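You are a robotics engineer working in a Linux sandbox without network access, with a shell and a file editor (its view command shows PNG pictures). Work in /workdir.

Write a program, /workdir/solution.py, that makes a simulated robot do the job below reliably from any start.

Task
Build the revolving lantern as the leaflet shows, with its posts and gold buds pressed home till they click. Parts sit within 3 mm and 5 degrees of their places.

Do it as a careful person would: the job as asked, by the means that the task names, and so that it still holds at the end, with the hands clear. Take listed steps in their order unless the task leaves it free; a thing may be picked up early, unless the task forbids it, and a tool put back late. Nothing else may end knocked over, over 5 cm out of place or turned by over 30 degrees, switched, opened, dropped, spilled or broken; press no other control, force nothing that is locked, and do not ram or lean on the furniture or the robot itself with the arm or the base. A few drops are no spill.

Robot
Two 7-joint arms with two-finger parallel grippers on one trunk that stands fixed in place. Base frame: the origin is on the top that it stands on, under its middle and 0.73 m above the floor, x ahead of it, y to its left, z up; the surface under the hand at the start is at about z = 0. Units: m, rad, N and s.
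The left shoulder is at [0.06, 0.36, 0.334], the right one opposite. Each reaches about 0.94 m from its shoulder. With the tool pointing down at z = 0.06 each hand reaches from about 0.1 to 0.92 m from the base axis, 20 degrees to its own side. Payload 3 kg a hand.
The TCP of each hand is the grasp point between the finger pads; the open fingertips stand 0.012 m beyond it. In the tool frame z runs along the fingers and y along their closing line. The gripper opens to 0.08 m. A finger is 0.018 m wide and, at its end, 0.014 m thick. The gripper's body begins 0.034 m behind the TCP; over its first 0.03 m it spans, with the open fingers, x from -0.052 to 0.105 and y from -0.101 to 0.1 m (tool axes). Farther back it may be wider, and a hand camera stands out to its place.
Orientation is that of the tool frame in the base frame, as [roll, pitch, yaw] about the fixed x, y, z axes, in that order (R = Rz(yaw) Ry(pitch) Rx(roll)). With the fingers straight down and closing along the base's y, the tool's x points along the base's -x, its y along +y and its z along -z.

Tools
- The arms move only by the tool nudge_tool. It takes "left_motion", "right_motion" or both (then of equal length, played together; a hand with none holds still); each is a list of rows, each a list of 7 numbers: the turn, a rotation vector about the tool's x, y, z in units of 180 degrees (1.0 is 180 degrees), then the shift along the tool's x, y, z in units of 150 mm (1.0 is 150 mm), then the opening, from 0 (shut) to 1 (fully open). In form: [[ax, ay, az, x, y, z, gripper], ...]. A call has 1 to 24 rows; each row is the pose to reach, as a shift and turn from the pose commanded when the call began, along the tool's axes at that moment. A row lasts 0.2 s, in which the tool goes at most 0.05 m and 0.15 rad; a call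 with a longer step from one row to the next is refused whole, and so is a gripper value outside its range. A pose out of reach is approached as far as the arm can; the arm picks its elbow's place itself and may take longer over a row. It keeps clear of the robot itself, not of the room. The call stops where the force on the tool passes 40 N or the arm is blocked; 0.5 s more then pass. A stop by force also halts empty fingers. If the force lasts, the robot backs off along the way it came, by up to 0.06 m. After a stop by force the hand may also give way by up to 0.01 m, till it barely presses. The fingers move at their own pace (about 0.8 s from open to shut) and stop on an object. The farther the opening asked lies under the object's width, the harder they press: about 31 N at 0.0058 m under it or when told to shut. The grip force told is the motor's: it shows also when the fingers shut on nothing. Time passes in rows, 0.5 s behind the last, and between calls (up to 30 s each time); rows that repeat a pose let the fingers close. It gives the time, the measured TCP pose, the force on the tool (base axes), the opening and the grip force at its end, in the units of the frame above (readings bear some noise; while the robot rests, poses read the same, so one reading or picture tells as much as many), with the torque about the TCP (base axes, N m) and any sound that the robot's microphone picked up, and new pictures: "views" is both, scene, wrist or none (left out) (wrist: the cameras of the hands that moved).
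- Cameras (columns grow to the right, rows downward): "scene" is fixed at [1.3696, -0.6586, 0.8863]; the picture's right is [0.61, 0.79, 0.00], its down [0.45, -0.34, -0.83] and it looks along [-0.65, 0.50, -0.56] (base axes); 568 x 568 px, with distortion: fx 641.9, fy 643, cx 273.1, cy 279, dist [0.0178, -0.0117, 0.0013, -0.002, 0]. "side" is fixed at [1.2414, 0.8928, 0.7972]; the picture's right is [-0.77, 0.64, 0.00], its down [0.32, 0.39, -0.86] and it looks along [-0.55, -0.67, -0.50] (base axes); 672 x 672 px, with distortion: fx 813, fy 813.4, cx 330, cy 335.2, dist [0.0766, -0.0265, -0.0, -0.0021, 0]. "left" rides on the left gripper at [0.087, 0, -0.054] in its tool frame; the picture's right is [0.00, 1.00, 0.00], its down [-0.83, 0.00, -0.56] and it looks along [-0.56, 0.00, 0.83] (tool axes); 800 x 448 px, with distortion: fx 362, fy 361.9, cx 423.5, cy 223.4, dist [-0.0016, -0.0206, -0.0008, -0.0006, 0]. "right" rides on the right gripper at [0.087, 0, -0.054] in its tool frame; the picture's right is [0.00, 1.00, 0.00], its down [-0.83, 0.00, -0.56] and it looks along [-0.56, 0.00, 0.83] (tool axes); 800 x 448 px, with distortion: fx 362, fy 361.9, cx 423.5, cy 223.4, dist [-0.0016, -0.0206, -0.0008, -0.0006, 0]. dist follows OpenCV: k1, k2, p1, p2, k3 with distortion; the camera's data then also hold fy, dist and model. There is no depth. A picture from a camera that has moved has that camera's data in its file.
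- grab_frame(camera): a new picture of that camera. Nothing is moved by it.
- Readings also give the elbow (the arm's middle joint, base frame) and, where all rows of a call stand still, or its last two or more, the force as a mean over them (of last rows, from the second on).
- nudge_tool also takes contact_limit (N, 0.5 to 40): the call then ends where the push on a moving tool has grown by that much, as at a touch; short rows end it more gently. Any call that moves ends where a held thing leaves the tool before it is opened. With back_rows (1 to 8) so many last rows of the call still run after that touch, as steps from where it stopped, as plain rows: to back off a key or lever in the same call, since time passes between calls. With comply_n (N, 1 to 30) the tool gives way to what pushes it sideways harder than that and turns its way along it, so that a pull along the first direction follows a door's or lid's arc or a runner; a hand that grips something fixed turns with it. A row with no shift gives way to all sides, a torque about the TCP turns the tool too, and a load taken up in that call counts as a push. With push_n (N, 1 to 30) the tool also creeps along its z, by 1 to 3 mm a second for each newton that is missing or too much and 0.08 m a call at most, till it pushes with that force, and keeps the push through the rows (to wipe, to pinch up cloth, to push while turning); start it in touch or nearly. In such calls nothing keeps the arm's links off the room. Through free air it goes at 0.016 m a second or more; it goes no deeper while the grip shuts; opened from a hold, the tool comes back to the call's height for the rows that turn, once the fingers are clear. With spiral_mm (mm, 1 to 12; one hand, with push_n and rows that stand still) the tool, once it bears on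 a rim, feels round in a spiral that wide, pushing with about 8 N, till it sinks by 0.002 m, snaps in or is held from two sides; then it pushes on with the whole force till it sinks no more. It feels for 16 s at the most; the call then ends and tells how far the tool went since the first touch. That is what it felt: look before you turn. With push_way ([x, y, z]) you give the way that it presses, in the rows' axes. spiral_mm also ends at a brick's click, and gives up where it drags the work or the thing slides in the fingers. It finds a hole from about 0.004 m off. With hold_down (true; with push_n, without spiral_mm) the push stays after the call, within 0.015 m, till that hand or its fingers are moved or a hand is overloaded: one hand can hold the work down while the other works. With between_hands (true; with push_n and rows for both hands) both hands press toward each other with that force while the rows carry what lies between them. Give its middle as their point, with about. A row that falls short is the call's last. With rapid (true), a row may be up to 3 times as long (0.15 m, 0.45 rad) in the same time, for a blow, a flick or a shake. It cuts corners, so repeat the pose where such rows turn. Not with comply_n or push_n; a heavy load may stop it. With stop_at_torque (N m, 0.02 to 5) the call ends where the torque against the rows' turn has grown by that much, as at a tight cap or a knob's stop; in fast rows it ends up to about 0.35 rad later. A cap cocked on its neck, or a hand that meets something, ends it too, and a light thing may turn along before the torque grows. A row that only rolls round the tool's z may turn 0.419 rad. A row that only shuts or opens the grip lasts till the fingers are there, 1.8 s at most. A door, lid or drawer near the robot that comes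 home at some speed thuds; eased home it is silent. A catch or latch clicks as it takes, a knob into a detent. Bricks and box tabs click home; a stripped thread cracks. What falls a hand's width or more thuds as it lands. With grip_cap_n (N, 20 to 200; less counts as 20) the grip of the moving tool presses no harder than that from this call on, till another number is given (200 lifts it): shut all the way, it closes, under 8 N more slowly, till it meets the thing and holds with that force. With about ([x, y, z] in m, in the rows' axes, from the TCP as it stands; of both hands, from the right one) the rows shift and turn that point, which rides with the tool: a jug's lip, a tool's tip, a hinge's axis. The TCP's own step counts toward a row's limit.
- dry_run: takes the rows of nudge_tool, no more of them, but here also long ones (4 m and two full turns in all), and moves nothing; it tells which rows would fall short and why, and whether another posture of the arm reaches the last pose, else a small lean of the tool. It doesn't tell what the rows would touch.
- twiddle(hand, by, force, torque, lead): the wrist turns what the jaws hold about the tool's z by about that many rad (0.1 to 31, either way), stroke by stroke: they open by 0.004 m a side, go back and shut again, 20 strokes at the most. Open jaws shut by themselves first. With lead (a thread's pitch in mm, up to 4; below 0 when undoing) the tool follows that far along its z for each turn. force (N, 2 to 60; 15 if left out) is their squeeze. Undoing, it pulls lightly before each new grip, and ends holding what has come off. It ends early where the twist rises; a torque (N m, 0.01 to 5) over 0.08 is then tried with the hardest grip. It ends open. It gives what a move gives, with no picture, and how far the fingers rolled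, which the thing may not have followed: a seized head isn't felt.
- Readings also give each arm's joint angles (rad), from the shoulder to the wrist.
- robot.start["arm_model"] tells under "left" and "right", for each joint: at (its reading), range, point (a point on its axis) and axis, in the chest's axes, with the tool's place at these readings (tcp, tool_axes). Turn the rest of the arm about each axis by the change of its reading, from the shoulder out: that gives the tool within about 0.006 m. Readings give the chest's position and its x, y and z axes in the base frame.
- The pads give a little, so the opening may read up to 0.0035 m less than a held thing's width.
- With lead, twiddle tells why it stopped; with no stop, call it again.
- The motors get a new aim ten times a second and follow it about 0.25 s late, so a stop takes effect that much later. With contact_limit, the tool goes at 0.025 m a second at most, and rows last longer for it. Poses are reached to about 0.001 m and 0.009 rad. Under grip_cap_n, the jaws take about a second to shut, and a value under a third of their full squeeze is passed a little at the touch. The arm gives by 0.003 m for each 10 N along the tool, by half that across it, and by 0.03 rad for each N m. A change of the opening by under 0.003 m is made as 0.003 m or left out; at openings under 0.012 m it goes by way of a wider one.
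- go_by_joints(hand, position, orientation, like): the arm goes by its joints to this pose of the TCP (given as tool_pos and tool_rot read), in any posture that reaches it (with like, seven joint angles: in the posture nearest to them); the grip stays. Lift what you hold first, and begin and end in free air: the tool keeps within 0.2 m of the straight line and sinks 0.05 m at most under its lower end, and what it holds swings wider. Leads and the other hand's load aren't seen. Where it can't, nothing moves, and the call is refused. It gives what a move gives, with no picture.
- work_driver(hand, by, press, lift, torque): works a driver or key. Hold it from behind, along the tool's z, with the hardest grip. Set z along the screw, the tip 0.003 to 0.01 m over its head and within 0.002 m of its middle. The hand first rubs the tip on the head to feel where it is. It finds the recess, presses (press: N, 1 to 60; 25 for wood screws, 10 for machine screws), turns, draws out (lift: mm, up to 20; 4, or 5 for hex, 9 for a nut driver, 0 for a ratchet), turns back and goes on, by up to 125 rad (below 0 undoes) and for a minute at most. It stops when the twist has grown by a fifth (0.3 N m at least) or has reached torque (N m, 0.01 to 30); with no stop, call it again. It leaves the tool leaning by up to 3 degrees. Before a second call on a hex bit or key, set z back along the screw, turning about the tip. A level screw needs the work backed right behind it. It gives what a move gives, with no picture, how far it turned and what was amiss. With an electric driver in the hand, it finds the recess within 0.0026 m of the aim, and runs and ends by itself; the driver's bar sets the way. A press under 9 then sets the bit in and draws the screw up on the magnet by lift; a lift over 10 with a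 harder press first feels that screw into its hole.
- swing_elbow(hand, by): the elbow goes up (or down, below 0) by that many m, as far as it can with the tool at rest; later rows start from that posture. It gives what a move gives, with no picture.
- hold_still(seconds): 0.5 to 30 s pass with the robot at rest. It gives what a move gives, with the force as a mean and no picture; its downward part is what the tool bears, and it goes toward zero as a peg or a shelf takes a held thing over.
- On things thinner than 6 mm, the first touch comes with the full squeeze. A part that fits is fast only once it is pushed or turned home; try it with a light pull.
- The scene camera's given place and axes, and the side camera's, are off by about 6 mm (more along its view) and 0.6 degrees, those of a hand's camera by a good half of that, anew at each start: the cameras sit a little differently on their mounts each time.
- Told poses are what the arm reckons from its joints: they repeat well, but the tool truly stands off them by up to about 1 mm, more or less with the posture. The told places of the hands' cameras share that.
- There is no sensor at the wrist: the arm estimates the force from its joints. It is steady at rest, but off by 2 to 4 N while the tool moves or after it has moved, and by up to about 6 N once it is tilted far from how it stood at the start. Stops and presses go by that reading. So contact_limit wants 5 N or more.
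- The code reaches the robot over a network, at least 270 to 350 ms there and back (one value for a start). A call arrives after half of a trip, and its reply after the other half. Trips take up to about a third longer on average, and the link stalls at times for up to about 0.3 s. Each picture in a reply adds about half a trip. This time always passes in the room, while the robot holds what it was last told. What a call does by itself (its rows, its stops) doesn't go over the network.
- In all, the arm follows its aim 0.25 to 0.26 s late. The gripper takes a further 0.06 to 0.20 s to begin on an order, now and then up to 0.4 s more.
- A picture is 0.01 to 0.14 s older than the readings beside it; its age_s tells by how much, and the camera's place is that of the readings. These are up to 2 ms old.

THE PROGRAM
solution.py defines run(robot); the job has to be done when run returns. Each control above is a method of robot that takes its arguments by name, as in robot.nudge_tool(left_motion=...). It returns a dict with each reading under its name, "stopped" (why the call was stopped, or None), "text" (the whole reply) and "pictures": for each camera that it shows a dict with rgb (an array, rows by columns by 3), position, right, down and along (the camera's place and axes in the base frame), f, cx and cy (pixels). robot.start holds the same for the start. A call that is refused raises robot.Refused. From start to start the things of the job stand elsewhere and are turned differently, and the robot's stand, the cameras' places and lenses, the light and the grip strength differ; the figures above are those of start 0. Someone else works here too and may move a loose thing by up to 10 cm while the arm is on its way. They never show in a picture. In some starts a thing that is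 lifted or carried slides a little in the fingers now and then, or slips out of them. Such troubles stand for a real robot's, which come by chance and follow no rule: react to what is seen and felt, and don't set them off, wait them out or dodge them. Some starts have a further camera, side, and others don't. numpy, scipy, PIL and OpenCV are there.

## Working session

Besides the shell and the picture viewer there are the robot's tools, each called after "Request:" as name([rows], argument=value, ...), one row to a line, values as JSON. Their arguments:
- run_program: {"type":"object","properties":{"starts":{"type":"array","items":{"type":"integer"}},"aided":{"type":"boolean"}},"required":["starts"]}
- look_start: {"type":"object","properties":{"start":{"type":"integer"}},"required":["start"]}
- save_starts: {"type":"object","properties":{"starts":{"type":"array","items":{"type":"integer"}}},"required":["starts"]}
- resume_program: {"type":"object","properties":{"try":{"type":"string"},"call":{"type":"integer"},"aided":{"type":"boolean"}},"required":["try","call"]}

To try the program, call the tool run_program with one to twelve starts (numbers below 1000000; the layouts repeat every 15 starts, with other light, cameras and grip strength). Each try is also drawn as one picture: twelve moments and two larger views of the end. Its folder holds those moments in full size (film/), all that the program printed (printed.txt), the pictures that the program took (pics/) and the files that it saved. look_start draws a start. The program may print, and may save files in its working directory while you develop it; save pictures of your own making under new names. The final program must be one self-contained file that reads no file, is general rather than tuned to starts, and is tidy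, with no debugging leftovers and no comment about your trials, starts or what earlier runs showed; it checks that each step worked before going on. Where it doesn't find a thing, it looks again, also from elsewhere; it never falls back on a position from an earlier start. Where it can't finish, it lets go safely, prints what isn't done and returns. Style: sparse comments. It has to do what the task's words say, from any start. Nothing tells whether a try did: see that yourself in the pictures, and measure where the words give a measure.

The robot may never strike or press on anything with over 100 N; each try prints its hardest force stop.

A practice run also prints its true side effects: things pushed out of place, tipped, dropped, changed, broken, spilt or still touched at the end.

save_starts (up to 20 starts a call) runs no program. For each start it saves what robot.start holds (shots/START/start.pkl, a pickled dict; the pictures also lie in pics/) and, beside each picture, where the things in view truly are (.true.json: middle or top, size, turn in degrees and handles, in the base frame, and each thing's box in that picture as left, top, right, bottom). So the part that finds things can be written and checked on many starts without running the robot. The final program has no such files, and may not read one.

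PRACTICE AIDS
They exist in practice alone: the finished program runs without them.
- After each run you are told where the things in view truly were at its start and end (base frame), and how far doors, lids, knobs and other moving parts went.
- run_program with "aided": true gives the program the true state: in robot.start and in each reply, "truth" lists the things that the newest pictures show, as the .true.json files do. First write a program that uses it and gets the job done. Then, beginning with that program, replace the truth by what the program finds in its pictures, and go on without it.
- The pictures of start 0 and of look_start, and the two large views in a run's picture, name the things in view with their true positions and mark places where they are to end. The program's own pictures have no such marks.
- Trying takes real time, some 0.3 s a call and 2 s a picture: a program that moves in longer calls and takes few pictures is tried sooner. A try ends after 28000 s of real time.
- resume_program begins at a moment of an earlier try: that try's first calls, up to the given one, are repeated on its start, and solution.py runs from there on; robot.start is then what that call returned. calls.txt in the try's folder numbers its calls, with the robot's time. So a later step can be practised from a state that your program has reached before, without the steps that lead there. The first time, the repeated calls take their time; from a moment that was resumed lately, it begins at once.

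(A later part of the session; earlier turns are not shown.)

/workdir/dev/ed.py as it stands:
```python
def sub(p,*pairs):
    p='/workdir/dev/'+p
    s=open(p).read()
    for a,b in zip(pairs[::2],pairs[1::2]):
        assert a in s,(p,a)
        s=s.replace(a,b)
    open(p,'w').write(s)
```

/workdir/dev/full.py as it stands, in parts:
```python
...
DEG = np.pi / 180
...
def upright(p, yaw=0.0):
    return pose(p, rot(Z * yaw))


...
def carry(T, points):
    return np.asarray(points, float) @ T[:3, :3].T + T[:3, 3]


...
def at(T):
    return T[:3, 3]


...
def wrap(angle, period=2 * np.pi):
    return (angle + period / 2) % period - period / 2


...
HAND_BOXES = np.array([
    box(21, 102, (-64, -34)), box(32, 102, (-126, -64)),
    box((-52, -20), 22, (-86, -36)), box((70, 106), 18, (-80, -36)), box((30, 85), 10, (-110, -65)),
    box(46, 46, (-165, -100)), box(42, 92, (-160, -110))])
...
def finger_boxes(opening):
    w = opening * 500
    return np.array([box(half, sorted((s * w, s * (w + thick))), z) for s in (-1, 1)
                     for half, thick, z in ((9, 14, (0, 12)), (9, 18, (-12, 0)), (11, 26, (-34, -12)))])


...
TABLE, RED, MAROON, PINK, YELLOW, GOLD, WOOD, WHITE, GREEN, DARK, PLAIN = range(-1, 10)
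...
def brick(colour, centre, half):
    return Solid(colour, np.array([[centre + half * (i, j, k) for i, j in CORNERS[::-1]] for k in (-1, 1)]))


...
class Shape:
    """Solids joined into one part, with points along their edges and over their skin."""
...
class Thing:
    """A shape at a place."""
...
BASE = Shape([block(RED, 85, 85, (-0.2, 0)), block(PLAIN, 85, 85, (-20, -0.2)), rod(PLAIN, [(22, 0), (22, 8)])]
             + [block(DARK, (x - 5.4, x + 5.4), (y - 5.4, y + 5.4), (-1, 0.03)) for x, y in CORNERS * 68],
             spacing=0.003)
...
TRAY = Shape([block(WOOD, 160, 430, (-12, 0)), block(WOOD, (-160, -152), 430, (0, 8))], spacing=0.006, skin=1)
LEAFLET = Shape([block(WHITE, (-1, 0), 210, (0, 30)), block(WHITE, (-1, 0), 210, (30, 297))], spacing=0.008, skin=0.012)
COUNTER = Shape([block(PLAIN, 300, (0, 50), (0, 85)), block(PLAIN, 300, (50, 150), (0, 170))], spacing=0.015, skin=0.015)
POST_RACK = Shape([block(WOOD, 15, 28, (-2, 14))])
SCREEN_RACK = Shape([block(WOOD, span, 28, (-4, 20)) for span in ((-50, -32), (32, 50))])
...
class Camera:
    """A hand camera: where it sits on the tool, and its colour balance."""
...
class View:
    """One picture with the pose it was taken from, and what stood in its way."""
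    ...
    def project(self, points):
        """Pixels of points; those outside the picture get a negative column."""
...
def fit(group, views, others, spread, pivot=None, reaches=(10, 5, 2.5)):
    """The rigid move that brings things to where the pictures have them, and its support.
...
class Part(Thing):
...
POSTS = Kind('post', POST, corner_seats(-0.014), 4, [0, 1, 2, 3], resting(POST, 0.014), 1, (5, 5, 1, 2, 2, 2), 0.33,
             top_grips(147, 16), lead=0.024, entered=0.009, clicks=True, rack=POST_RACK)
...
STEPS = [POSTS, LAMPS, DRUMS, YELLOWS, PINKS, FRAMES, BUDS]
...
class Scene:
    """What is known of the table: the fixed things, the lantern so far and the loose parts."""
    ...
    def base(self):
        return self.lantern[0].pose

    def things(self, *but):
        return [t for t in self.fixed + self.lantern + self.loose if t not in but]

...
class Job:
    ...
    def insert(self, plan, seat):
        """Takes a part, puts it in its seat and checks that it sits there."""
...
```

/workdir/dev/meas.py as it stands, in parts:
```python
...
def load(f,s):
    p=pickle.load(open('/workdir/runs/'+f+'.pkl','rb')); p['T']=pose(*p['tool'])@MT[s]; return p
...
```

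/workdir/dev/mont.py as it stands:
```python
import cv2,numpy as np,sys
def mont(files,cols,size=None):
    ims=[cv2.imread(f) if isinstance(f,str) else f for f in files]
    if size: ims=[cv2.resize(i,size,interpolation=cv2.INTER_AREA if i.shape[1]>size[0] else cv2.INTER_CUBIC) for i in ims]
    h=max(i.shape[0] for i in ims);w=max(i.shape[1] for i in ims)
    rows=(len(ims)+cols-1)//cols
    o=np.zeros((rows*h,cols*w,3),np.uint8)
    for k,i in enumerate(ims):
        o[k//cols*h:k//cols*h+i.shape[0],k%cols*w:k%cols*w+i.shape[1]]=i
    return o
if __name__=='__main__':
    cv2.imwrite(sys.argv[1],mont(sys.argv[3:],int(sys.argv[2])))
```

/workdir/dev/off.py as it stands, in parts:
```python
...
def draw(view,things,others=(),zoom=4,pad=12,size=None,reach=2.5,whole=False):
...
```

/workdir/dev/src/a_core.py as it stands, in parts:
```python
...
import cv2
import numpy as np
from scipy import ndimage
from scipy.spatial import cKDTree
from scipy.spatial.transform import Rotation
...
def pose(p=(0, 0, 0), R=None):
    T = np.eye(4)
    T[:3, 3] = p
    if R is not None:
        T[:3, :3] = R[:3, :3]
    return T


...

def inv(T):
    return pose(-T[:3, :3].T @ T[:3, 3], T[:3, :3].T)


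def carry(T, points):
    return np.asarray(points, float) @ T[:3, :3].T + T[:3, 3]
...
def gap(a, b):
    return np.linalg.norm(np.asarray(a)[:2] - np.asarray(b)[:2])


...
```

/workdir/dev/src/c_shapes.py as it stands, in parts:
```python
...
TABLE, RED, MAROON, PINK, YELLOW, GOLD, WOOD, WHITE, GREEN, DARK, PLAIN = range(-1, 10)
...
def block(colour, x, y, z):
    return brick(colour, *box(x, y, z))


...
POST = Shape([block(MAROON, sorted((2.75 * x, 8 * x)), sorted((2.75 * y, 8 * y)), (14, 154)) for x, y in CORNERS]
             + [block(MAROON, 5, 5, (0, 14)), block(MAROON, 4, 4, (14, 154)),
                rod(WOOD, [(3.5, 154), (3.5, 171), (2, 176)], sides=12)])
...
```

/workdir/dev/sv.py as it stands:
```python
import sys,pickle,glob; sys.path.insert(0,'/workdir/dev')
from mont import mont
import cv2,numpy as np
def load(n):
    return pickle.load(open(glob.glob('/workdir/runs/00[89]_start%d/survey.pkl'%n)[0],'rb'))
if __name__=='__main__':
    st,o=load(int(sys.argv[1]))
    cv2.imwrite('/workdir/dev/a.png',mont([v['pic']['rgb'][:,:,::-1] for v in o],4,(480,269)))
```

View /workdir/runs/015_start11/film.png

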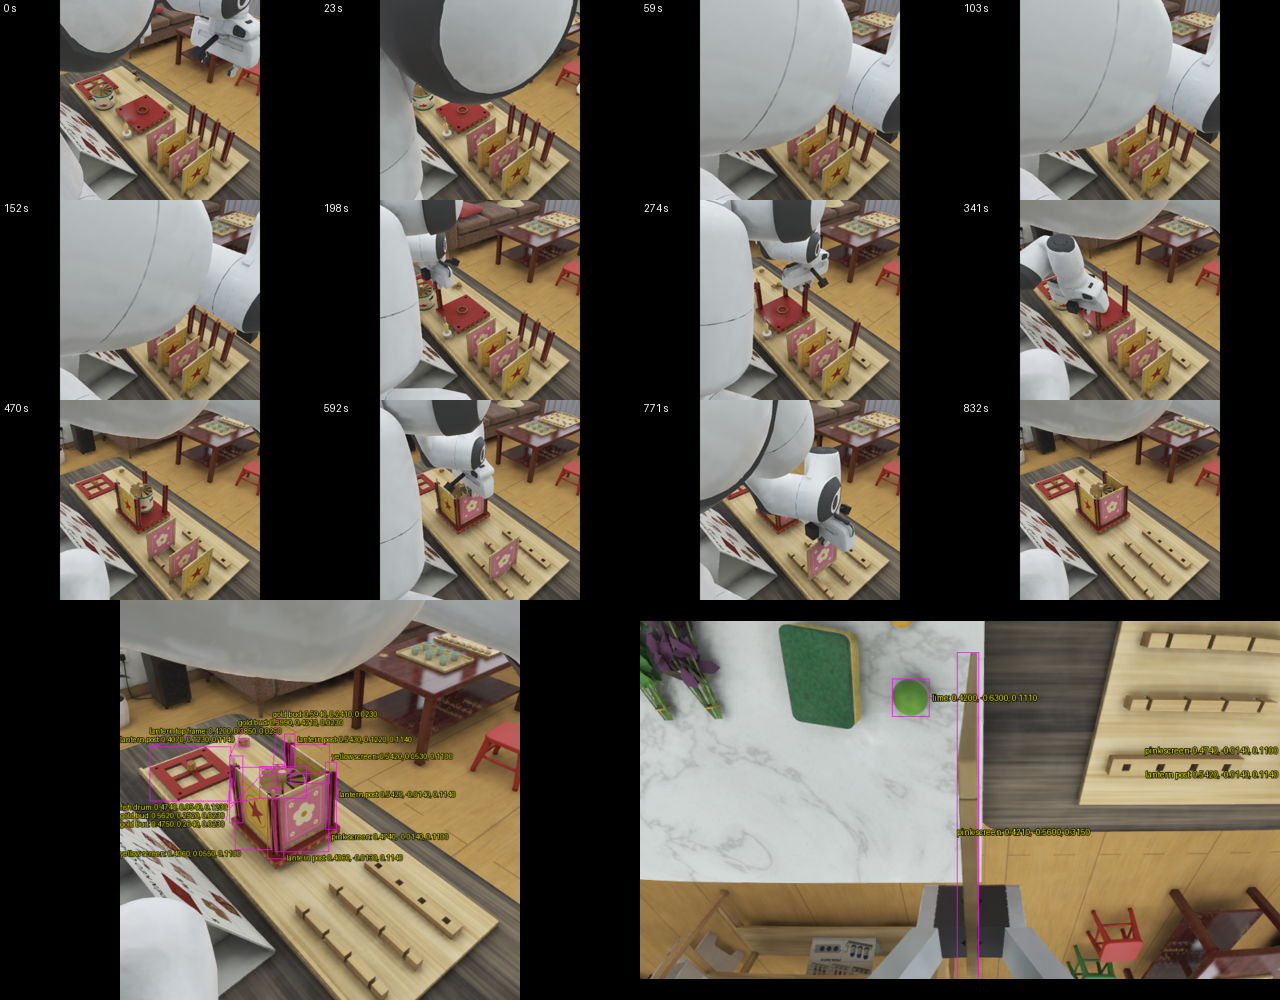

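```bash
cd /workdir && cat > dev/lk.py <<'E'
from off import *
SH=[TRAY, LEAFLET, COUNTER, POST_RACK, SCREEN_RACK, BASE] + [k.shape for k in STEPS]
def body(tool,opening):
    return Thing(Shape([brick(PLAIN, *b) for b in np.r_[HAND_BOXES, finger_boxes(opening)]], spacing=0.015, skin=0.02), tool)
def look(run,n):
    d=pickle.load(open('/workdir/runs/%s/look%04d.pkl'%(run,n),'rb'))
    V=[]
    for c,im,tool,op,side,ot,oo in d['views']:
        cam=Camera.__new__(Camera); cam.mount,cam.focus,cam.centre,cam.dist,cam.size,cam.tray=c
        v=View.__new__(View); v.camera,v.tool,v.blockers,v.rgb,v.fingers,v.side=cam,tool,[body(ot,oo)],cv2.imdecode(im,1),finger_boxes(op),side
        V.append(v)
    sc=Scene(); sc.table=d['table']
    sc.fixed=[Thing(SH[k],p) for k,p in d['fixed']]; sc.lantern=[Thing(SH[k],p) for k,p in d['lantern']]
    sc.loose=[Part(STEPS[k-6],p) for k,p in d['loose']]; sc.tray=sc.fixed[0] if sc.fixed else None
    held=None
    for s,(k,p) in d['loads'].items():
        for v in V:
            if v.side==s: held=Part(STEPS[k-6],v.tool@p)
    return sc,V,held,d['truth']
def looks(run): return sorted(int(f[-8:-4]) for f in glob.glob('/workdir/runs/%s/look*.pkl'%run))
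def tbase(truth):
    P=[t for t in truth if 'base' in t['name']]
    return upright(np.array(P[0]['centre'])+Z*.01,wrap(P[0]['yaw']*DEG,np.pi/2)) if P else None
def save(ims,f='/tmp/o.png',cols=2):
    h=max(i.shape[0] for i in ims); w=max(i.shape[1] for i in ims)
    ims=[np.pad(i,((0,h-i.shape[0]),(0,w-i.shape[1]),(0,0))) for i in ims]
    while len(ims)%cols: ims.append(ims[0]*0)
    cv2.imwrite(f,np.vstack([np.hstack(ims[k:k+cols]) for k in range(0,len(ims),cols)]))
E
cat > /tmp/a.py <<'E'
import sys; sys.path.insert(0,'/workdir/dev')
from lk import *
ims=[]
for run,n in (('015_start7',350),('015_start7',352)):
    sc,V,held,tr=look(run,n)
    print([ (t['name'],t['centre'],t['yaw']) for t in tr if 'base' in t['name']],at(sc.base))
    for v in V: ims.append(draw(v,sc.lantern,[held]+sc.fixed+sc.loose,zoom=1,whole=True))
save(ims)
E
python /tmp/a.py
```

```text
[('lantern base', [0.477, -0.047, 0.03], 91.0)] [ 0.48 -0.05  0.04]
[('lantern base', [0.477, -0.047, 0.03], 91.0)] [ 0.48 -0.05  0.04]
```

View /tmp/o.png

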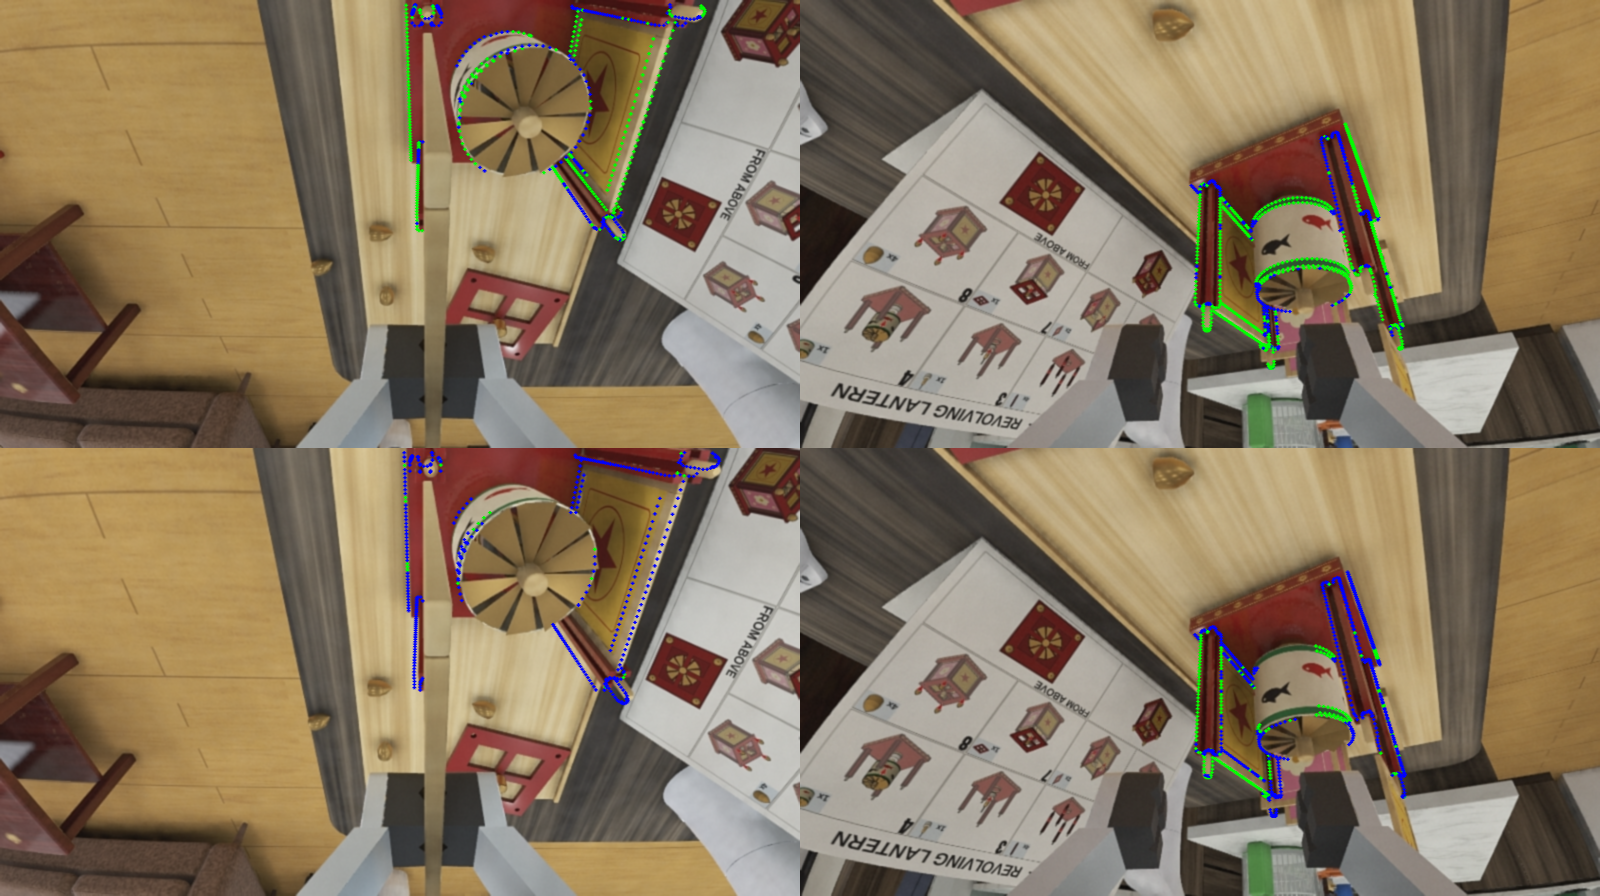

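```bash
cd /workdir && cat > /tmp/a.py <<'E'
import sys; sys.path.insert(0,'/workdir/dev')
from lk import *
for n in (77,203,290,350,352):
    n=min(looks('015_start7'),key=lambda k:abs(k-n)); sc,V,held,tr=look('015_start7',n); print(n,np.linalg.det(sc.base)-1)
ims=[]
for run,n in (('015_start7',101),('015_start7',129),('015_start7',180)):
    sc,V,held,tr=look(run,n)
    for v in V:
        ims.append(draw(v,[held],sc.things(),size=520,pad=40))
save(ims[::2]+ims[1::2],cols=3)
E
python /tmp/a.py; cut -c1-170 runs/015_start0/log.txt | sed -n '20,75p'
```

```text
77 0.0
208 7.899691401025422e-07
290 0.0005760531305853966
350 0.015670470454818952
352 0.04775195039511537
  88  178.7  34.6   track_load -> share 0.48 moved [ 0.1 -0.8  0.3] 0.3deg ERR [-0.1 -1.1  1. ] tilt 89.9/90.0
  91  184.2  34.6       nudge_tool left lim 6 pos [602.2 173.   26. ] F [-1.3 -0.6 -0.5] open 0.0302 stopped in row 8 (left hand): the force on the tool changed  []
  93  187.6  39.9 insert post right cost 3.8 pick([ 549.9 -419.8  161.6] y94 l0) place([407.1  23.4 172.5] y90 l0)
  96  198.3  40.1   track_part -> share 0.62 moved [ 0.5  0.8 -0.7] 3.0deg ERR [ 0.4  1.4 -0.1] tilt 0.6/0.0
  98  201.1  40.2   track_part -> share 0.72 moved [-0.4 -0.8  1.3] 1.6deg ERR [-0.   0.7  1.2] tilt 0.2/0.0
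 100  204.9  40.2       nudge_tool right lim 8 pos [ 550.1 -418.8  162.2] F [ 1.2  0.3 -0.7] open 0.0355  []
 104  210.2  40.3   track_load -> share 0.73 moved [-0.3  0.1 -0.4] 0.2deg ERR [-0.5  0.7  0.8] tilt 0.2/0.0
 109  220.1  40.7   track_lantern -> share 0.81 moved [-0.3  0.4 -0.1] 0.1deg ERR [-0.2  0.8  9.4] tilt 0.0/0.0 yaw -0.13
 109  220.1  40.8   track_load -> share 0.64 moved [0.1 0.1 0.6] 0.8deg ERR [-0.1  0.9  1.9] tilt 0.7/0.0
 111  222.9  40.9   track_lantern -> share 0.82 moved [ 0.1 -0.1  0. ] 0.0deg ERR [-0.1  0.7  9.4] tilt 0.0/0.0 yaw -0.10
 111  222.9  41.0   track_load -> share 0.67 moved [0.1 0.1 0.9] 0.8deg ERR [0.4 0.7 2.7] tilt 0.4/0.0
 113  225.5  41.2   track_lantern -> share 0.81 moved [-0.4 -0.  -0.2] 0.0deg ERR [-0.5  0.7  9.3] tilt 0.0/0.0 yaw -0.10
 113  225.5  41.3   track_load -> share 0.66 moved [ 0.1 -0.   0.3] 0.5deg ERR [-0.6  0.9  2.6] tilt 0.5/0.0
 116  230.0  41.3       nudge_tool right lim 7 pos [407.   25.4 188.1] F [-0.1 -0.8 -0.3] open 0.016 stopped in row 5 (right hand): the force on the tool changed []
 118  232.1  41.4   track_lantern -> share 0.78 moved [0.1 0.1 0. ] 0.0deg ERR [-0.3  0.8  9.3] tilt 0.0/0.0 yaw -0.07
 118  232.1  41.5   track_load -> share 0.62 moved [-0.  -0.3 -0. ] 0.4deg ERR [0.4 1.1 2.3] tilt 0.5/1.0
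 120  234.7  41.6   track_lantern -> share 0.80 moved [-0.1 -0.3 -0.1] 0.0deg ERR [-0.4  0.5  9.2] tilt 0.0/0.0 yaw -0.03
 120  234.7  41.7   track_load -> share 0.62 moved [ 0.1 -0.2  0.3] 0.4deg ERR [-0.4  0.1  2.3] tilt 0.3/1.0
 123  239.2  41.7       nudge_tool right lim 7 pos [406.3  25.2 187.9] F [ 1.6 -0.1 -0.4] open 0.016 stopped in row 5 (right hand): the force on the tool changed []
 125  241.2  41.9   track_lantern -> share 0.79 moved [0.1 0.1 0.1] 0.0deg ERR [-0.3  0.6  9.2] tilt 0.0/0.0 yaw -0.06
 125  241.2  42.0   track_load -> share 0.61 moved [-0.  -0.2 -0.2] 0.4deg ERR [0.4 0.2 2.8] tilt 0.3/1.0
 128  246.3  42.0       nudge_tool right lim 7 pos [408.3  26.4 177.7] F [-0.2 -2.8  1.5] open 0.016 stopped in row 7 (right hand): the force on the tool changed []
 129  248.8  42.0       nudge_tool right lim 32 pos [409.6  27.8 175. ] F [-4.7 -4.4 26.4] open 0.016  []
 131  252.4  42.0       nudge_tool right lim 32 pos [408.5  26.5 174.9] F [ 1.  -1.6  3.8] open 0.016 stopped in row 7 (right hand): the force on the tool changed []
 133  255.9  42.0       nudge_tool right lim 32 pos [408.6  26.3 174.1] F [-0.4  0.   2.5] open 0.016 stopped in row 8 (right hand): the force on the tool changed []
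 134  256.9  42.0   ! insert the post does not click
 134  256.9  42.0 free_hands 
 139  267.6  42.2       nudge_tool right lim 6 pos [ 550.1 -418.9  160.9] F [0.2 1.6 0. ] open 0.016 stopped in row 10 (right hand): the force on the tool change []
 141  270.7  42.6 insert post right cost 3.3 pick([ 550.  -420.5  162.5] y87 l1) place([406.8  23.7 172.2] y90 l0)
 144  274.6  42.7   track_part -> share 0.57 moved [ 0.4  0.9 -0.8] 1.0deg ERR [0.1 1.  0.7] tilt 0.4/0.0
 146  277.3  42.9   track_part -> share 0.67 moved [-0.4 -0.4  0.8] 1.9deg ERR [-0.3  0.6  1.5] tilt 0.1/0.0
 148  280.9  42.9       nudge_tool right lim 8 pos [ 549.5 -419.3  162.7] F [ 0.9 -1.6  0.3] open 0.0359  []
 152  286.1  43.0   track_load -> share 0.74 moved [-0.2 -0.1 -0.5] 0.2deg ERR [-0.6  0.4  1. ] tilt 0.1/0.0
 156  293.9  43.3   track_lantern -> share 0.82 moved [0.4 0.4 0.1] 0.3deg ERR [0.1 1.  9.3] tilt 0.0/0.0 yaw -0.32
 156  293.9  43.4   track_load -> share 0.61 moved [ 0.  -0.4 -0. ] 0.8deg ERR [-0.2 -0.3  0.7] tilt 0.2/0.0
 158  296.5  43.5   track_lantern -> share 0.81 moved [-0.  -0.   0.1] 0.0deg ERR [0.1 1.  9.4] tilt 0.0/0.0 yaw -0.34
 158  296.5  43.6   track_load -> share 0.63 moved [0.1 0.5 1. ] 0.8deg ERR [0.3 0.4 1.9] tilt 0.5/0.0
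 160  299.2  43.7   track_lantern -> share 0.80 moved [-0.1  0.1 -0. ] 0.0deg ERR [-0.1  1.1  9.3] tilt 0.0/0.0 yaw -0.31
 160  299.2  43.8   track_load -> share 0.59 moved [ 0.1 -0.3  0.2] 0.6deg ERR [-0.3  0.4  2.3] tilt 0.3/0.0
 163  303.6  43.8       nudge_tool right lim 7 pos [407.4  25.5 188.6] F [1.7 0.  0.3] open 0.016 stopped in row 5 (right hand): the force on the tool changed []
 165  305.7  44.0   track_lantern -> share 0.82 moved [0.2 0.1 0.1] 0.0deg ERR [0.1 1.2 9.4] tilt 0.0/0.0 yaw -0.32
 165  305.7  44.0   track_load -> share 0.62 moved [-0.1  0.1  0.5] 0.4deg ERR [0.6 0.4 2.9] tilt 0.4/1.0
 167  308.3  44.2   track_lantern -> share 0.80 moved [ 0.  -0.2 -0.1] 0.0deg ERR [0.1 1.  9.3] tilt 0.0/0.0 yaw -0.30
 167  308.3  44.3   track_load -> share 0.63 moved [0.1 0.1 0.1] 0.3deg ERR [0.4 0.2 2.8] tilt 0.3/1.0
 170  313.4  44.3       nudge_tool right lim 7 pos [406.9  25.8 177.4] F [ 0.9 -0.3  0.1] open 0.016 stopped in row 7 (right hand): the force on the tool changed []
 171  315.8  44.3       nudge_tool right lim 32 pos [408.4  27.1 175.5] F [-2.3 -4.2 28.1] open 0.016  []
 173  319.6  44.3       nudge_tool right lim 32 pos [408.   26.3 175.7] F [-0.6  0.4  1.9] open 0.016 stopped in row 7 (right hand): the force on the tool changed []
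 175  322.9  44.3       nudge_tool right lim 32 pos [408.5  27.2 176.6] F [1.5 0.4 4.2] open 0.016 stopped in row 7 (right hand): the force on the tool changed []
 176  323.9  44.3   ! insert the post does not click
 176  323.9  44.3 free_hands 
 181  334.4  44.5       nudge_tool right lim 6 pos [ 550.1 -419.5  161.5] F [-0.1  0.4 -0.9] open 0.016 stopped in row 9 (right hand): the force on the tool changed []
 183  337.5  44.8 insert post right cost 3.3 pick([ 550.  -420.3  162.7] y86 l1) place([407.5  24.5 172.2] y90 l0)
 186  341.6  45.0   track_part -> share 0.57 moved [ 0.1  1.4 -0.8] 0.9deg ERR [0.1 0.7 0.9] tilt 0.4/0.0
 188  344.5  45.1   track_part -> share 0.67 moved [-0.4 -0.5  0.6] 2.2deg ERR [-0.3  0.2  1.5] tilt 0.1/0.0
 190  348.1  45.1       nudge_tool right lim 8 pos [ 549.3 -418.1  162.5] F [-1.2 -0.4  1.7] open 0.0359  []
 194  353.2  45.2   track_load -> share 0.73 moved [-0.2  0.4 -0.3] 0.3deg ERR [-0.1  0.   1.5] tilt 0.1/0.0
```

View /tmp/o.png

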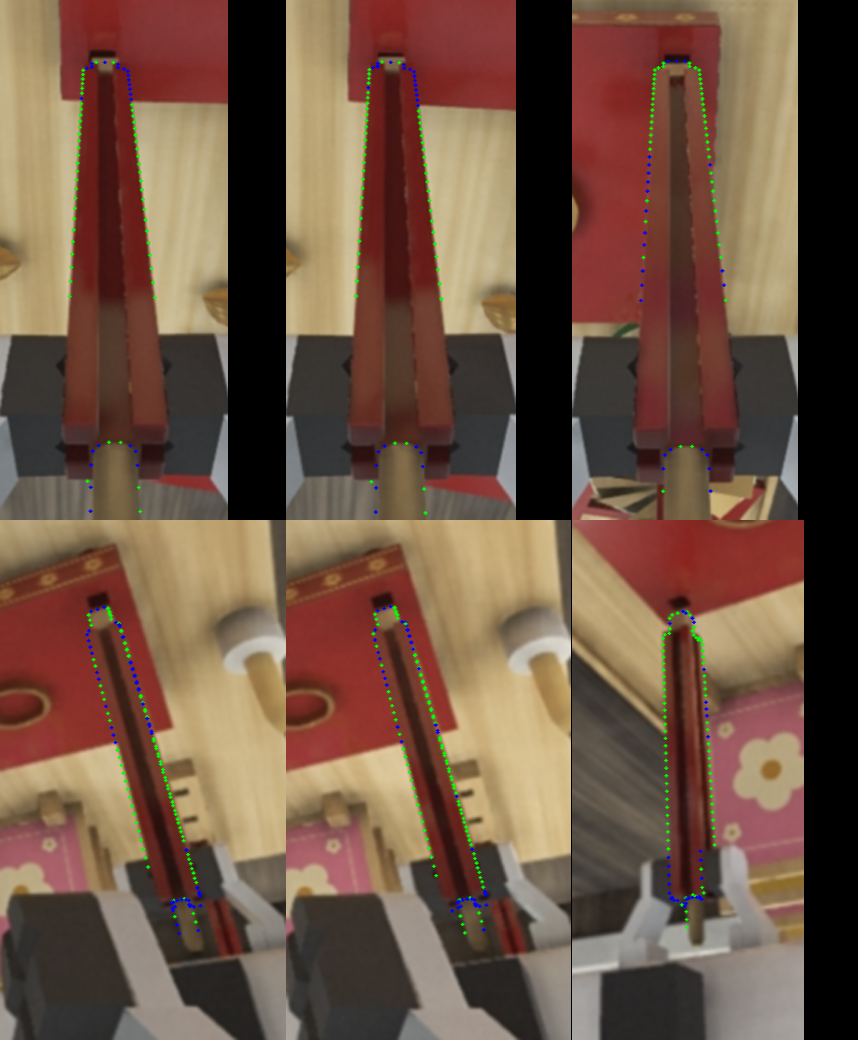

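```bash
cd /workdir && cat > /tmp/a.py <<'E'
import sys; sys.path.insert(0,'/workdir/dev')
from lk import *
ims=[]
for run,n in (('015_start7',101),('015_start7',180),('015_start0',113),('015_start0',160)):
    sc,V,held,tr=look(run,n)
    for v in V:
        uv=v.project(carry(held.pose,Z*0.005)).astype(int); c=v.rgb[max(uv[1]-25,0):uv[1]+25,uv[0]-25:uv[0]+25,::-1]
        ims.append(cv2.resize(np.ascontiguousarray(c),None,fx=6,fy=6,interpolation=cv2.INTER_CUBIC))
save(ims[::2]+ims[1::2],cols=4)
E
python /tmp/a.py; cut -c1-170 runs/015_start0/log.txt | sed -n '76,400p' | grep "nudge\|insert" | head -24
```

```text
 203  368.6  45.9       nudge_tool right lim 7 pos [407.3  25.6 175.7] F [-0.6  0.6 -1.1] open 0.016  []
 204  370.7  45.9       nudge_tool right lim 32 pos [407.8  26.8 174.6] F [-3.2 -4.2 22.8] open 0.016  ['heard: snap']
 207  375.5  45.9   insert -> share 0.62 moved [0.  0.3 0.4] 0.6deg
 207  375.5  46.2 insert post right cost 4.0 pick([ 550.1 -309.6  162.2] y92 l0) place([542.9  24.1 172.2] y90 l0)
 214  386.6  46.5       nudge_tool right lim 8 pos [ 550.3 -309.6  163.5] F [ 0.6  0.  -0.1] open 0.0359  []
 227  407.8  47.4       nudge_tool right lim 7 pos [543.2  24.1 189.1] F [ 0.6 -1.1  0.7] open 0.016 stopped in row 5 (right hand): the force on the tool changed []
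 232  414.5  47.7       nudge_tool right lim 7 pos [543.3  24.2 189.1] F [-0.2  0.   0.3] open 0.016 stopped in row 6 (right hand): the force on the tool changed []
 237  421.0  48.1       nudge_tool right lim 7 pos [544.4  23.5 189.1] F [ 1.4 -2.4  2.5] open 0.016 stopped in row 4 (right hand): the force on the tool changed []
 244  430.5  48.8       nudge_tool right lim 7 pos [541.5  22.9 189. ] F [ 1.1 -0.2  0.7] open 0.016 stopped in row 5 (right hand): the force on the tool changed []
 249  437.1  49.1       nudge_tool right lim 7 pos [542.8  24.7 188.7] F [ 0.6 -1.6 -2. ] open 0.016 stopped in row 5 (right hand): the force on the tool changed []
 254  443.7  49.5       nudge_tool right lim 7 pos [543.3  21.9 188.9] F [ 1.6 -0.3 -0.6] open 0.016 stopped in row 5 (right hand): the force on the tool changed []
 259  450.5  49.8       nudge_tool right lim 7 pos [545.2  24.7 188.8] F [1.7 0.6 0.7] open 0.016 stopped in row 5 (right hand): the force on the tool changed []
 266  460.0  50.4       nudge_tool right lim 7 pos [542.2  20.8 188.7] F [2.7 0.7 0.3] open 0.016 stopped in row 5 (right hand): the force on the tool changed []
 275  472.2  51.5       nudge_tool right lim 7 pos [544.7  21.1 188.7] F [-0.2 -1.8  1.8] open 0.016 stopped in row 4 (right hand): the force on the tool changed []
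 284  484.4  52.5       nudge_tool right lim 7 pos [543.7  23.9 188.8] F [-1.2  2.   2.4] open 0.016 stopped in row 5 (right hand): the force on the tool changed []
 285  485.4  52.5   ! insert the post does not go in
 290  494.9  52.7       nudge_tool right lim 6 pos [ 550.5 -309.5  162.6] F [-0.7 -0.3  0.4] open 0.0162 stopped in row 9 (right hand): the force on the tool changed []
 292  498.0  53.0 insert post right cost 3.8 pick([ 551.3 -307.9  163.4] y81 l0) place([546.1  24.2 172. ] y90 l3)
 299  508.6  53.3       nudge_tool right lim 8 pos [ 550.1 -310.3  162. ] F [ 2.6 -1.1  0.7] open 0.0361  []
 307  522.5  53.8   ! insert the lantern is not where it was
 312  532.8  54.0       nudge_tool right lim 6 pos [ 550.6 -310.6  162.4] F [1.4 0.1 1.4] open 0.016 stopped in row 9 (right hand): the force on the tool changed []
 314  536.1  54.3 insert post right cost 4.0 pick([ 550.3 -310.4  162.5] y85 l0) place([546.1  24.2 172. ] y90 l3)
 321  546.5  54.6       nudge_tool right lim 8 pos [ 550.  -309.3  162. ] F [ 1.1  0.  -0.1] open 0.0359  []
 329  560.4  55.1   ! insert the lantern is not where it was
```

View /tmp/o.png

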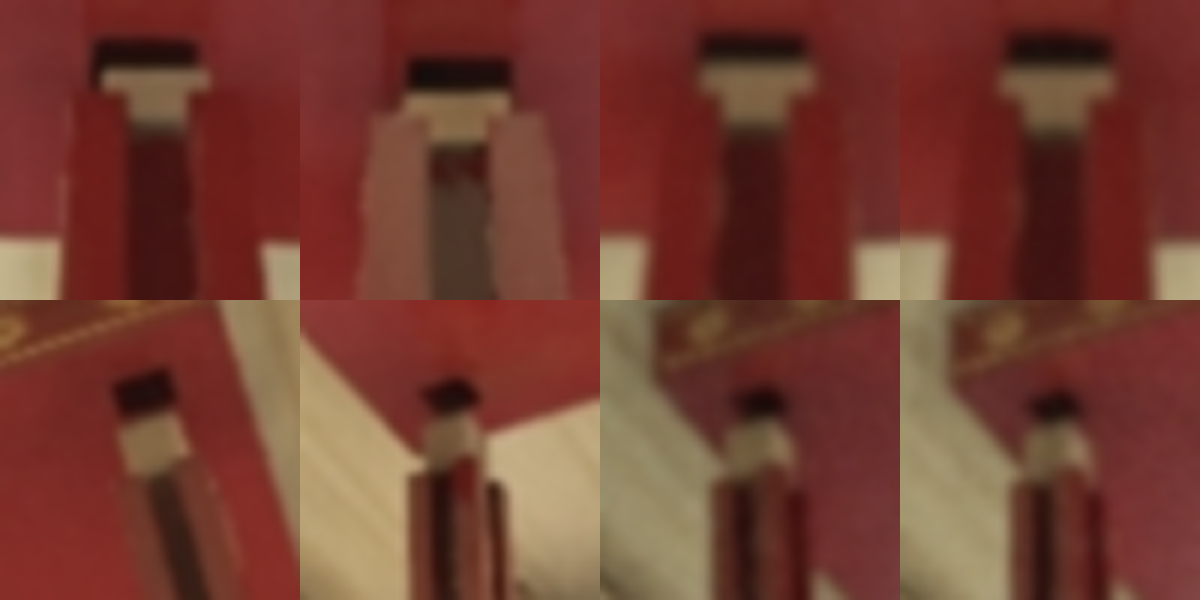

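```bash
cd /workdir
cd dev && python - <<'E'
from ed import sub
sub('src/a_core.py','''def inv(T):
    return pose(-T[:3, :3].T @ T[:3, 3], T[:3, :3].T)


''','', 'import numpy as np\n','import numpy as np\nfrom numpy.linalg import inv\n')
sub('src/c_shapes.py','block(MAROON, 5, 5, (0, 14))','block(WOOD, 5, 5, (0, 14))')
E
cat > /tmp/a.py <<'E'
import sys; sys.path.insert(0,'/workdir/dev')
from lk import *
np.set_printoptions(precision=1)
def ortho(P): return pose(at(P),Rotation.from_matrix(P[:3,:3]).as_matrix())
for run,hi in (('015_start7',200),('015_start0',240),('015_start11',180)):
  for n in looks(run):
    sc,V,held,tr=look(run,n)
    if n>hi or len(V)<2 or not held: continue
    for t in sc.lantern+[held]: t.pose=ortho(t.pose)
    seat=min((sc.base@s for s in POSTS.seats),key=lambda s:gap(at(s),at(held.pose)))
    hole=at(seat)+Z*.014
    out=[]
    for v in V:
        m,s=fit(sc.lantern,[v],[held]+sc.fixed+sc.loose,(1.5,1.5,1.5,.2,.2,.3),pose(hole),(6,3,2.5))
        out.append('%s %.2f'%((carry(m,hole)-hole)*1e3,s)); 
    old=at(held.pose)
    m,s=fit([held],V,sc.things(),(1, 0.4, 1.5, 0.4, 0.8, 1),V[0].tool,(8,4,2.5)); P=m@held.pose
    print(run[4:],n,*out,'| foot',(at(P)-hole)*1e3,'old',(old-hole)*1e3,'%.2f'%s,'tcp',(at(V[0].tool)-hole)*1e3,'inhand',at(inv(V[0].tool)@P)*1e3)
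E
python /tmp/a.py | cut -c1-200
```

```text
start7 77 [-0.4  0.   0.4] 0.89 [-0.2  0.8 -0.2] 0.80 | foot [ 0.4 -1.6 21.7] old [ 0.4 -1.5 21.3] 0.66 tcp [  0.5  -0.3 169. ] inhand [  0.9  -0.1 147.3]
start7 79 [-0.5 -0.   0.4] 0.88 [ 0.   0.5 -0. ] 0.81 | foot [ 0.   0.4 10.3] old [0.2 0.5 9.9] 0.64 tcp [ -0.2   1.1 157.2] inhand [  1.2   0.  146.9]
start7 99 [ 0.6 -0.3  0.8] 0.76 [ 0.3  1.1 -0.3] 0.77 | foot [ 0.4  0.2 21. ] old [ 0.2 -0.3 21.2] 0.66 tcp [  0.2   0.1 168.6] inhand [ -0.2  -0.1 147.6]
start7 101 [ 0.1 -0.4  0.7] 0.74 [ 0.   1.1 -0.3] 0.75 | foot [-0.6 -1.2 10.3] old [-1.   0.5 10.4] 0.63 tcp [ -0.2   0.2 157.8] inhand [ -0.4  -0.4 147.6]
start7 106 [ 0.2 -0.3  0.6] 0.75 [ 0.1  1.1 -0.5] 0.77 | foot [ 1.2 -2.6  9.5] old [ 1.1 -0.5  9.6] 0.63 tcp [  0.5  -0.3 157. ] inhand [ -0.2  -0.4 147.6]
start7 108 [ 0.2 -0.4  0.5] 0.74 [ 0.   1.1 -0.3] 0.75 | foot [-0.6 -1.8 10.4] old [-0.7  0.2 10.5] 0.64 tcp [ -0.2  -0.1 157.9] inhand [ -0.   -0.4 147.5]
start7 113 [ 0.3 -0.4  0.5] 0.74 [-0.   1.2 -0.4] 0.77 | foot [-0.2 -1.4 10.1] old [-0.3  0.6 10.5] 0.64 tcp [  0.2   0.2 157.8] inhand [ -0.2  -0.5 147.7]
start7 118 [ 0.3 -0.1  0.7] 0.73 [-0.   1.3 -0.4] 0.77 | foot [ 2.6 -2.5  9.7] old [ 2.7 -0.4  9.8] 0.66 tcp [  1.9  -0.1 157.3] inhand [ -0.1  -0.4 147.6]
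start7 120 [ 0.2 -0.4  0.6] 0.75 [-0.1  1.1 -0.4] 0.78 | foot [-0.1 -0.4  9.9] old [-0.1  0.  10. ] 0.64 tcp [  0.3  -0.1 157.6] inhand [ -0.1  -0.4 147.7]
start7 122 [ 0.2 -0.2  0.6] 0.75 [-0.   1.2 -0.3] 0.75 | foot [-0.6 -1.3 10. ] old [-0.7  0.7 10.1] 0.66 tcp [  0.4   0.1 157.6] inhand [ -0.   -0.4 147.6]
start7 127 [ 0.2 -0.3  0.8] 0.74 [-0.   1.2 -0.4] 0.75 | foot [-1.1 -2.6 10.3] old [-1.  -0.6 10.4] 0.66 tcp [ -1.   -0.5 157.9] inhand [  0.   -0.2 147.5]
start7 129 [ 0.3 -0.5  0.6] 0.74 [-0.1  1.3 -0.4] 0.76 | foot [ 0.3 -2.2  9. ] old [ 0.2 -0.2  9.3] 0.65 tcp [  0.3  -0.2 156.6] inhand [ -0.   -0.3 147.6]
start7 154 [ 3.9 -0.7  0.5] 0.81 [ 3.3 -0.1 -1.1] 0.67 | foot [ 0.  -1.3 22.2] old [-0.2  1.3 22. ] 0.65 tcp [ -0.1   0.  168.6] inhand [  1.8  -0.  146.3]
start7 156 [ 0.3 -0.4  0.6] 0.73 [ 0.2  0.8 -0.1] 0.69 | foot [-0.4 -0.2 10. ] old [-0.4 -0.1 10.1] 0.64 tcp [  0.4   0.5 156.4] inhand [  1.9  -0.  146.4]
start7 178 [-0.  -0.4  0.3] 0.72 [0.1 0.4 0.4] 0.72 | foot [ 0.2  0.7 21.5] old [ 0.2  0.6 21.4] 0.57 tcp [  0.2   0.3 168.9] inhand [ -0.4   0.1 147.3]
start7 180 [-0.4 -0.6  0.2] 0.71 [-0.2  0.4  0.1] 0.70 | foot [ 0.5 -0.7  9.7] old [ 0.4 -1.2 10. ] 0.55 tcp [  0.6  -1.1 157.2] inhand [ -0.4   0.1 147.5]
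start7 185 [-0.1 -0.2 -0. ] 0.72 [0.1 0.8 0.6] 0.71 | foot [-0.3  1.5  9.7] old [-0.3  1.1  9.7] 0.55 tcp [  0.4  -0.8 157.2] inhand [ -0.5   0.  147.6]
start7 187 [-0.3  0.   0.1] 0.73 [-0.1  0.7  0.4] 0.71 | foot [-0.6 -1.2  9.8] old [-0.5 -0.1 10. ] 0.57 tcp [  0.3  -0.5 157.3] inhand [ -0.3   0.1 147.5]
start7 189 [-0.2 -0.3  0.2] 0.72 [-0.1  0.6  0.6] 0.71 | foot [ 0.1 -0.4  9.8] old [ 0.2 -0.6  9.9] 0.55 tcp [  0.3  -0.8 157.3] inhand [ -0.3   0.1 147.5]
start7 194 [-0.5 -0.2  0.3] 0.73 [-0.1  0.6  0.6] 0.72 | foot [-0.2  1.5  9.6] old [-0.3  1.1  9.7] 0.55 tcp [  0.3  -0.7 157.1] inhand [ -0.4   0.  147.5]
start7 196 [-0.1 -0.3  0.1] 0.74 [0.  0.6 0.6] 0.71 | foot [ 0.7 -1.5 10. ] old [ 0.6 -0.5 10.2] 0.58 tcp [  1.4  -0.8 157.5] inhand [ -0.3  -0.  147.5]
start0 109 [-0.4  0.3  0.3] 0.81 [-0.5  0.8 -0. ] 0.76 | foot [-0.2 -0.4 21.1] old [-0.3 -0.3 21.7] 0.61 tcp [ -0.   -0.5 169.1] inhand [  0.4   0.3 147.9]
start0 111 [-0.1 -0.4  0.5] 0.81 [-0.1  0.6  0.2] 0.77 | foot [ 0.4 -0.4  9.5] old [ 0.4  0.4 10.3] 0.61 tcp [  0.6   1.4 157.1] inhand [  0.3   0.3 147.6]
start0 113 [-0.6 -0.2  0.1] 0.78 [-0.3  0.6  0.2] 0.76 | foot [-0.7 -1.1  8.4] old [-0.6  0.7  9.9] 0.59 tcp [ -0.5   0.9 155.7] inhand [  0.3   0.2 147.3]
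start0 118 [-0.1 -0.   0.5] 0.76 [0.  0.5 0.1] 0.75 | foot [-0.2 -3.2  8.3] old [ 0.1 -0.8 10. ] 0.56 tcp [ -0.3   1.1 155.6] inhand [  0.7   0.4 147.3]
start0 120 [-0.2 -0.4  0.1] 0.81 [-0.1  0.4  0.4] 0.76 | foot [ 0.2 -2.7  8.2] old [ 0.3 -0.8  9.7] 0.56 tcp [  1.1   1.  155.2] inhand [  0.9   0.4 147.1]
start0 125 [-0.1  0.   0.5] 0.72 [-0.1  0.6  0.3] 0.78 | foot [-0.2 -2.6  8.1] old [-0.  -0.3  9.9] 0.57 tcp [ -0.4   1.6 155.1] inhand [  1.5   0.5 147.1]
start0 156 [0.5 0.5 0.4] 0.83 [0.4 0.7 0.1] 0.76 | foot [ 0.3 -1.1 21.5] old [ 0.4 -1.  21.6] 0.61 tcp [  0.1  -0.4 169.2] inhand [  0.5   0.3 147.7]
start0 158 [-0.2 -0.1  0.3] 0.82 [-0.   0.6  0.4] 0.76 | foot [0.  0.4 9.3] old [0.1 0.4 9.7] 0.59 tcp [ -0.2   1.  157.3] inhand [  0.4   0.3 148. ]
start0 160 [-0.4 -0.1  0.4] 0.79 [-0.   0.7  0.3] 0.75 | foot [ 0.2 -0.8  8.6] old [0.2 0.6 9.7] 0.57 tcp [  0.3   0.5 156.4] inhand [  0.5   0.2 147.8]
start0 165 [ 0.  -0.   0.3] 0.82 [0.1 0.5 0.3] 0.77 | foot [-1.5 -1.7  8.9] old [-1.2 -0.3 10.1] 0.57 tcp [ -0.3   0.8 156.5] inhand [  0.5   0.4 147.6]
start0 167 [-0.1 -0.3  0. ] 0.81 [-0.1  0.5  0.3] 0.75 | foot [ 0.9 -2.4  8.9] old [ 0.9 -0.8 10.4] 0.57 tcp [  0.9   0.7 156.3] inhand [  0.5   0.3 147.4]
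start0 198 [-0.5 -0.1  0.3] 0.79 [-0.3  0.5  0.6] 0.77 | foot [ 0.4  0.6 21.9] old [ 0.4  0.6 22. ] 0.61 tcp [ -0.1   0.2 169.3] inhand [  0.1  -0.  147.4]
start0 200 [-0.4 -0.6  0.2] 0.81 [-0.1  0.5  0.4] 0.77 | foot [-0.1 -0.4  9.4] old [-0.1 -0.5  9.6] 0.58 tcp [  0.3   0.3 156.9] inhand [  0.    0.  147.6]
start0 222 [0.5 0.4 0.3] 0.69 [ 0.2  0.2 -0.3] 0.72 | foot [ 0.7  0.  21.3] old [ 0.3 -0.1 21.5] 0.56 tcp [  0.5   0.1 169.2] inhand [  0.1   0.4 147.9]
start0 224 [ 0.  -0.1  0.1] 0.69 [-0.2 -0.1 -0.3] 0.72 | foot [ 0.1 -2.5  9.8] old [-0.  -0.1 10.1] 0.58 tcp [  0.2   0.1 157.6] inhand [ -0.    0.2 147.9]
start0 229 [ 0.3 -0.2  0.2] 0.63 [-0.1  0.2 -0. ] 0.71 | foot [-0.2 -2.9  8.5] old [-0.  -0.1  9.5] 0.59 tcp [ -0.1  -0.  156.2] inhand [  0.5   0.4 147.7]
start0 234 [-0.1  0.1  0.2] 0.68 [-0.3  0.1 -0.2] 0.72 | foot [ 0.3 -2.4  9.2] old [0.1 0.3 9.8] 0.60 tcp [ -0.6  -0.2 156.8] inhand [  0.9   0.3 147.7]
start0 239 [ 0.1 -0.   0.1] 0.67 [-0.   0.  -0.2] 0.73 | foot [ 1.3 -2.3  9.1] old [0.9 0.3 9.8] 0.61 tcp [  1.1  -0.7 156.7] inhand [  1.1  -0.  147.7]
start11 93 [-0.2  0.3  0.6] 0.84 [-0.9  1.1 -0.2] 0.75 | foot [ 0.  -1.1 21.9] old [ 0.2 -1.5 22.1] 0.68 tcp [ -0.3  -0.4 169.3] inhand [  0.5   0.1 147.4]
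start11 95 [0.6 0.2 0.7] 0.80 [-0.3  1.3 -0.1] 0.80 | foot [0.4 0.1 9.5] old [ 0.1 -0.1  9.7] 0.67 tcp [  0.1   0.7 157. ] inhand [  0.5  -0.  147.5]
start11 117 [0.7 0.1 0.7] 0.68 [-0.1  0.7 -0.9] 0.75 | foot [ 0.4 -1.5 21.1] old [ 0.3 -1.8 21.5] 0.57 tcp [  0.2  -0.8 168.8] inhand [ -0.1   0.1 147.7]
start11 119 [ 0.5 -0.6  1. ] 0.70 [-0.3  0.5 -0.5] 0.74 | foot [-0.5 -0.4  9.9] old [-0.4  1.4 10.3] 0.58 tcp [  0.2   1.  157.6] inhand [ -0.3   0.1 147.7]
start11 121 [ 0.5 -0.3  1.3] 0.66 [-0.4  0.5 -0.4] 0.74 | foot [-1.1 -2.5 10.3] old [-1.1 -0.2 10.5] 0.56 tcp [  0.4  -0.  157.8] inhand [ -0.2   0.1 147.5]
start11 142 [ 0.6 -1.1  0.8] 0.71 [-0.2 -0.  -0.7] 0.67 | foot [-0.6 -0.  22. ] old [-0.5  0.2 21.9] 0.64 tcp [ -0.1   0.2 168.9] inhand [ -0.1  -0.1 146.9]
start11 144 [ 0.8 -1.   1.3] 0.69 [-0.2  0.1 -0.2] 0.66 | foot [ 1.   0.5 10.3] old [ 1.1  0.2 10.4] 0.63 tcp [  1.   -0.1 157.2] inhand [  0.    0.  146.8]
start11 166 [ 0.  -1.2  0.7] 0.68 [-0.5 -0.   0.4] 0.70 | foot [-0.2 -1.1 21.8] old [-0.1 -1.2 22.2] 0.54 tcp [  0.1  -0.5 169.1] inhand [  0.2   0.1 147.3]
start11 168 [-0.  -0.3  0.6] 0.73 [-0.5  0.3  0.3] 0.69 | foot [-0.1  2.1  8.8] old [-0.4  1.1  9.7] 0.48 tcp [  0.2   0.4 156.9] inhand [ -0.1   0.  148.1]
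start11 170 [-0.2 -0.4  0.9] 0.70 [-0.6  0.3  0.3] 0.69 | foot [ 0.5 -2.5  9.9] old [ 0.1 -1.  10.2] 0.52 tcp [  0.3  -0.9 157.4] inhand [  0.   -0.1 147.5]
start11 175 [ 0.1 -0.6  0.6] 0.71 [-0.6  0.2  0.2] 0.69 | foot [0.2 0.3 9.3] old [0.2 0.2 9.7] 0.50 tcp [  0.5  -0.9 157.1] inhand [  0.2   0.1 147.8]
```

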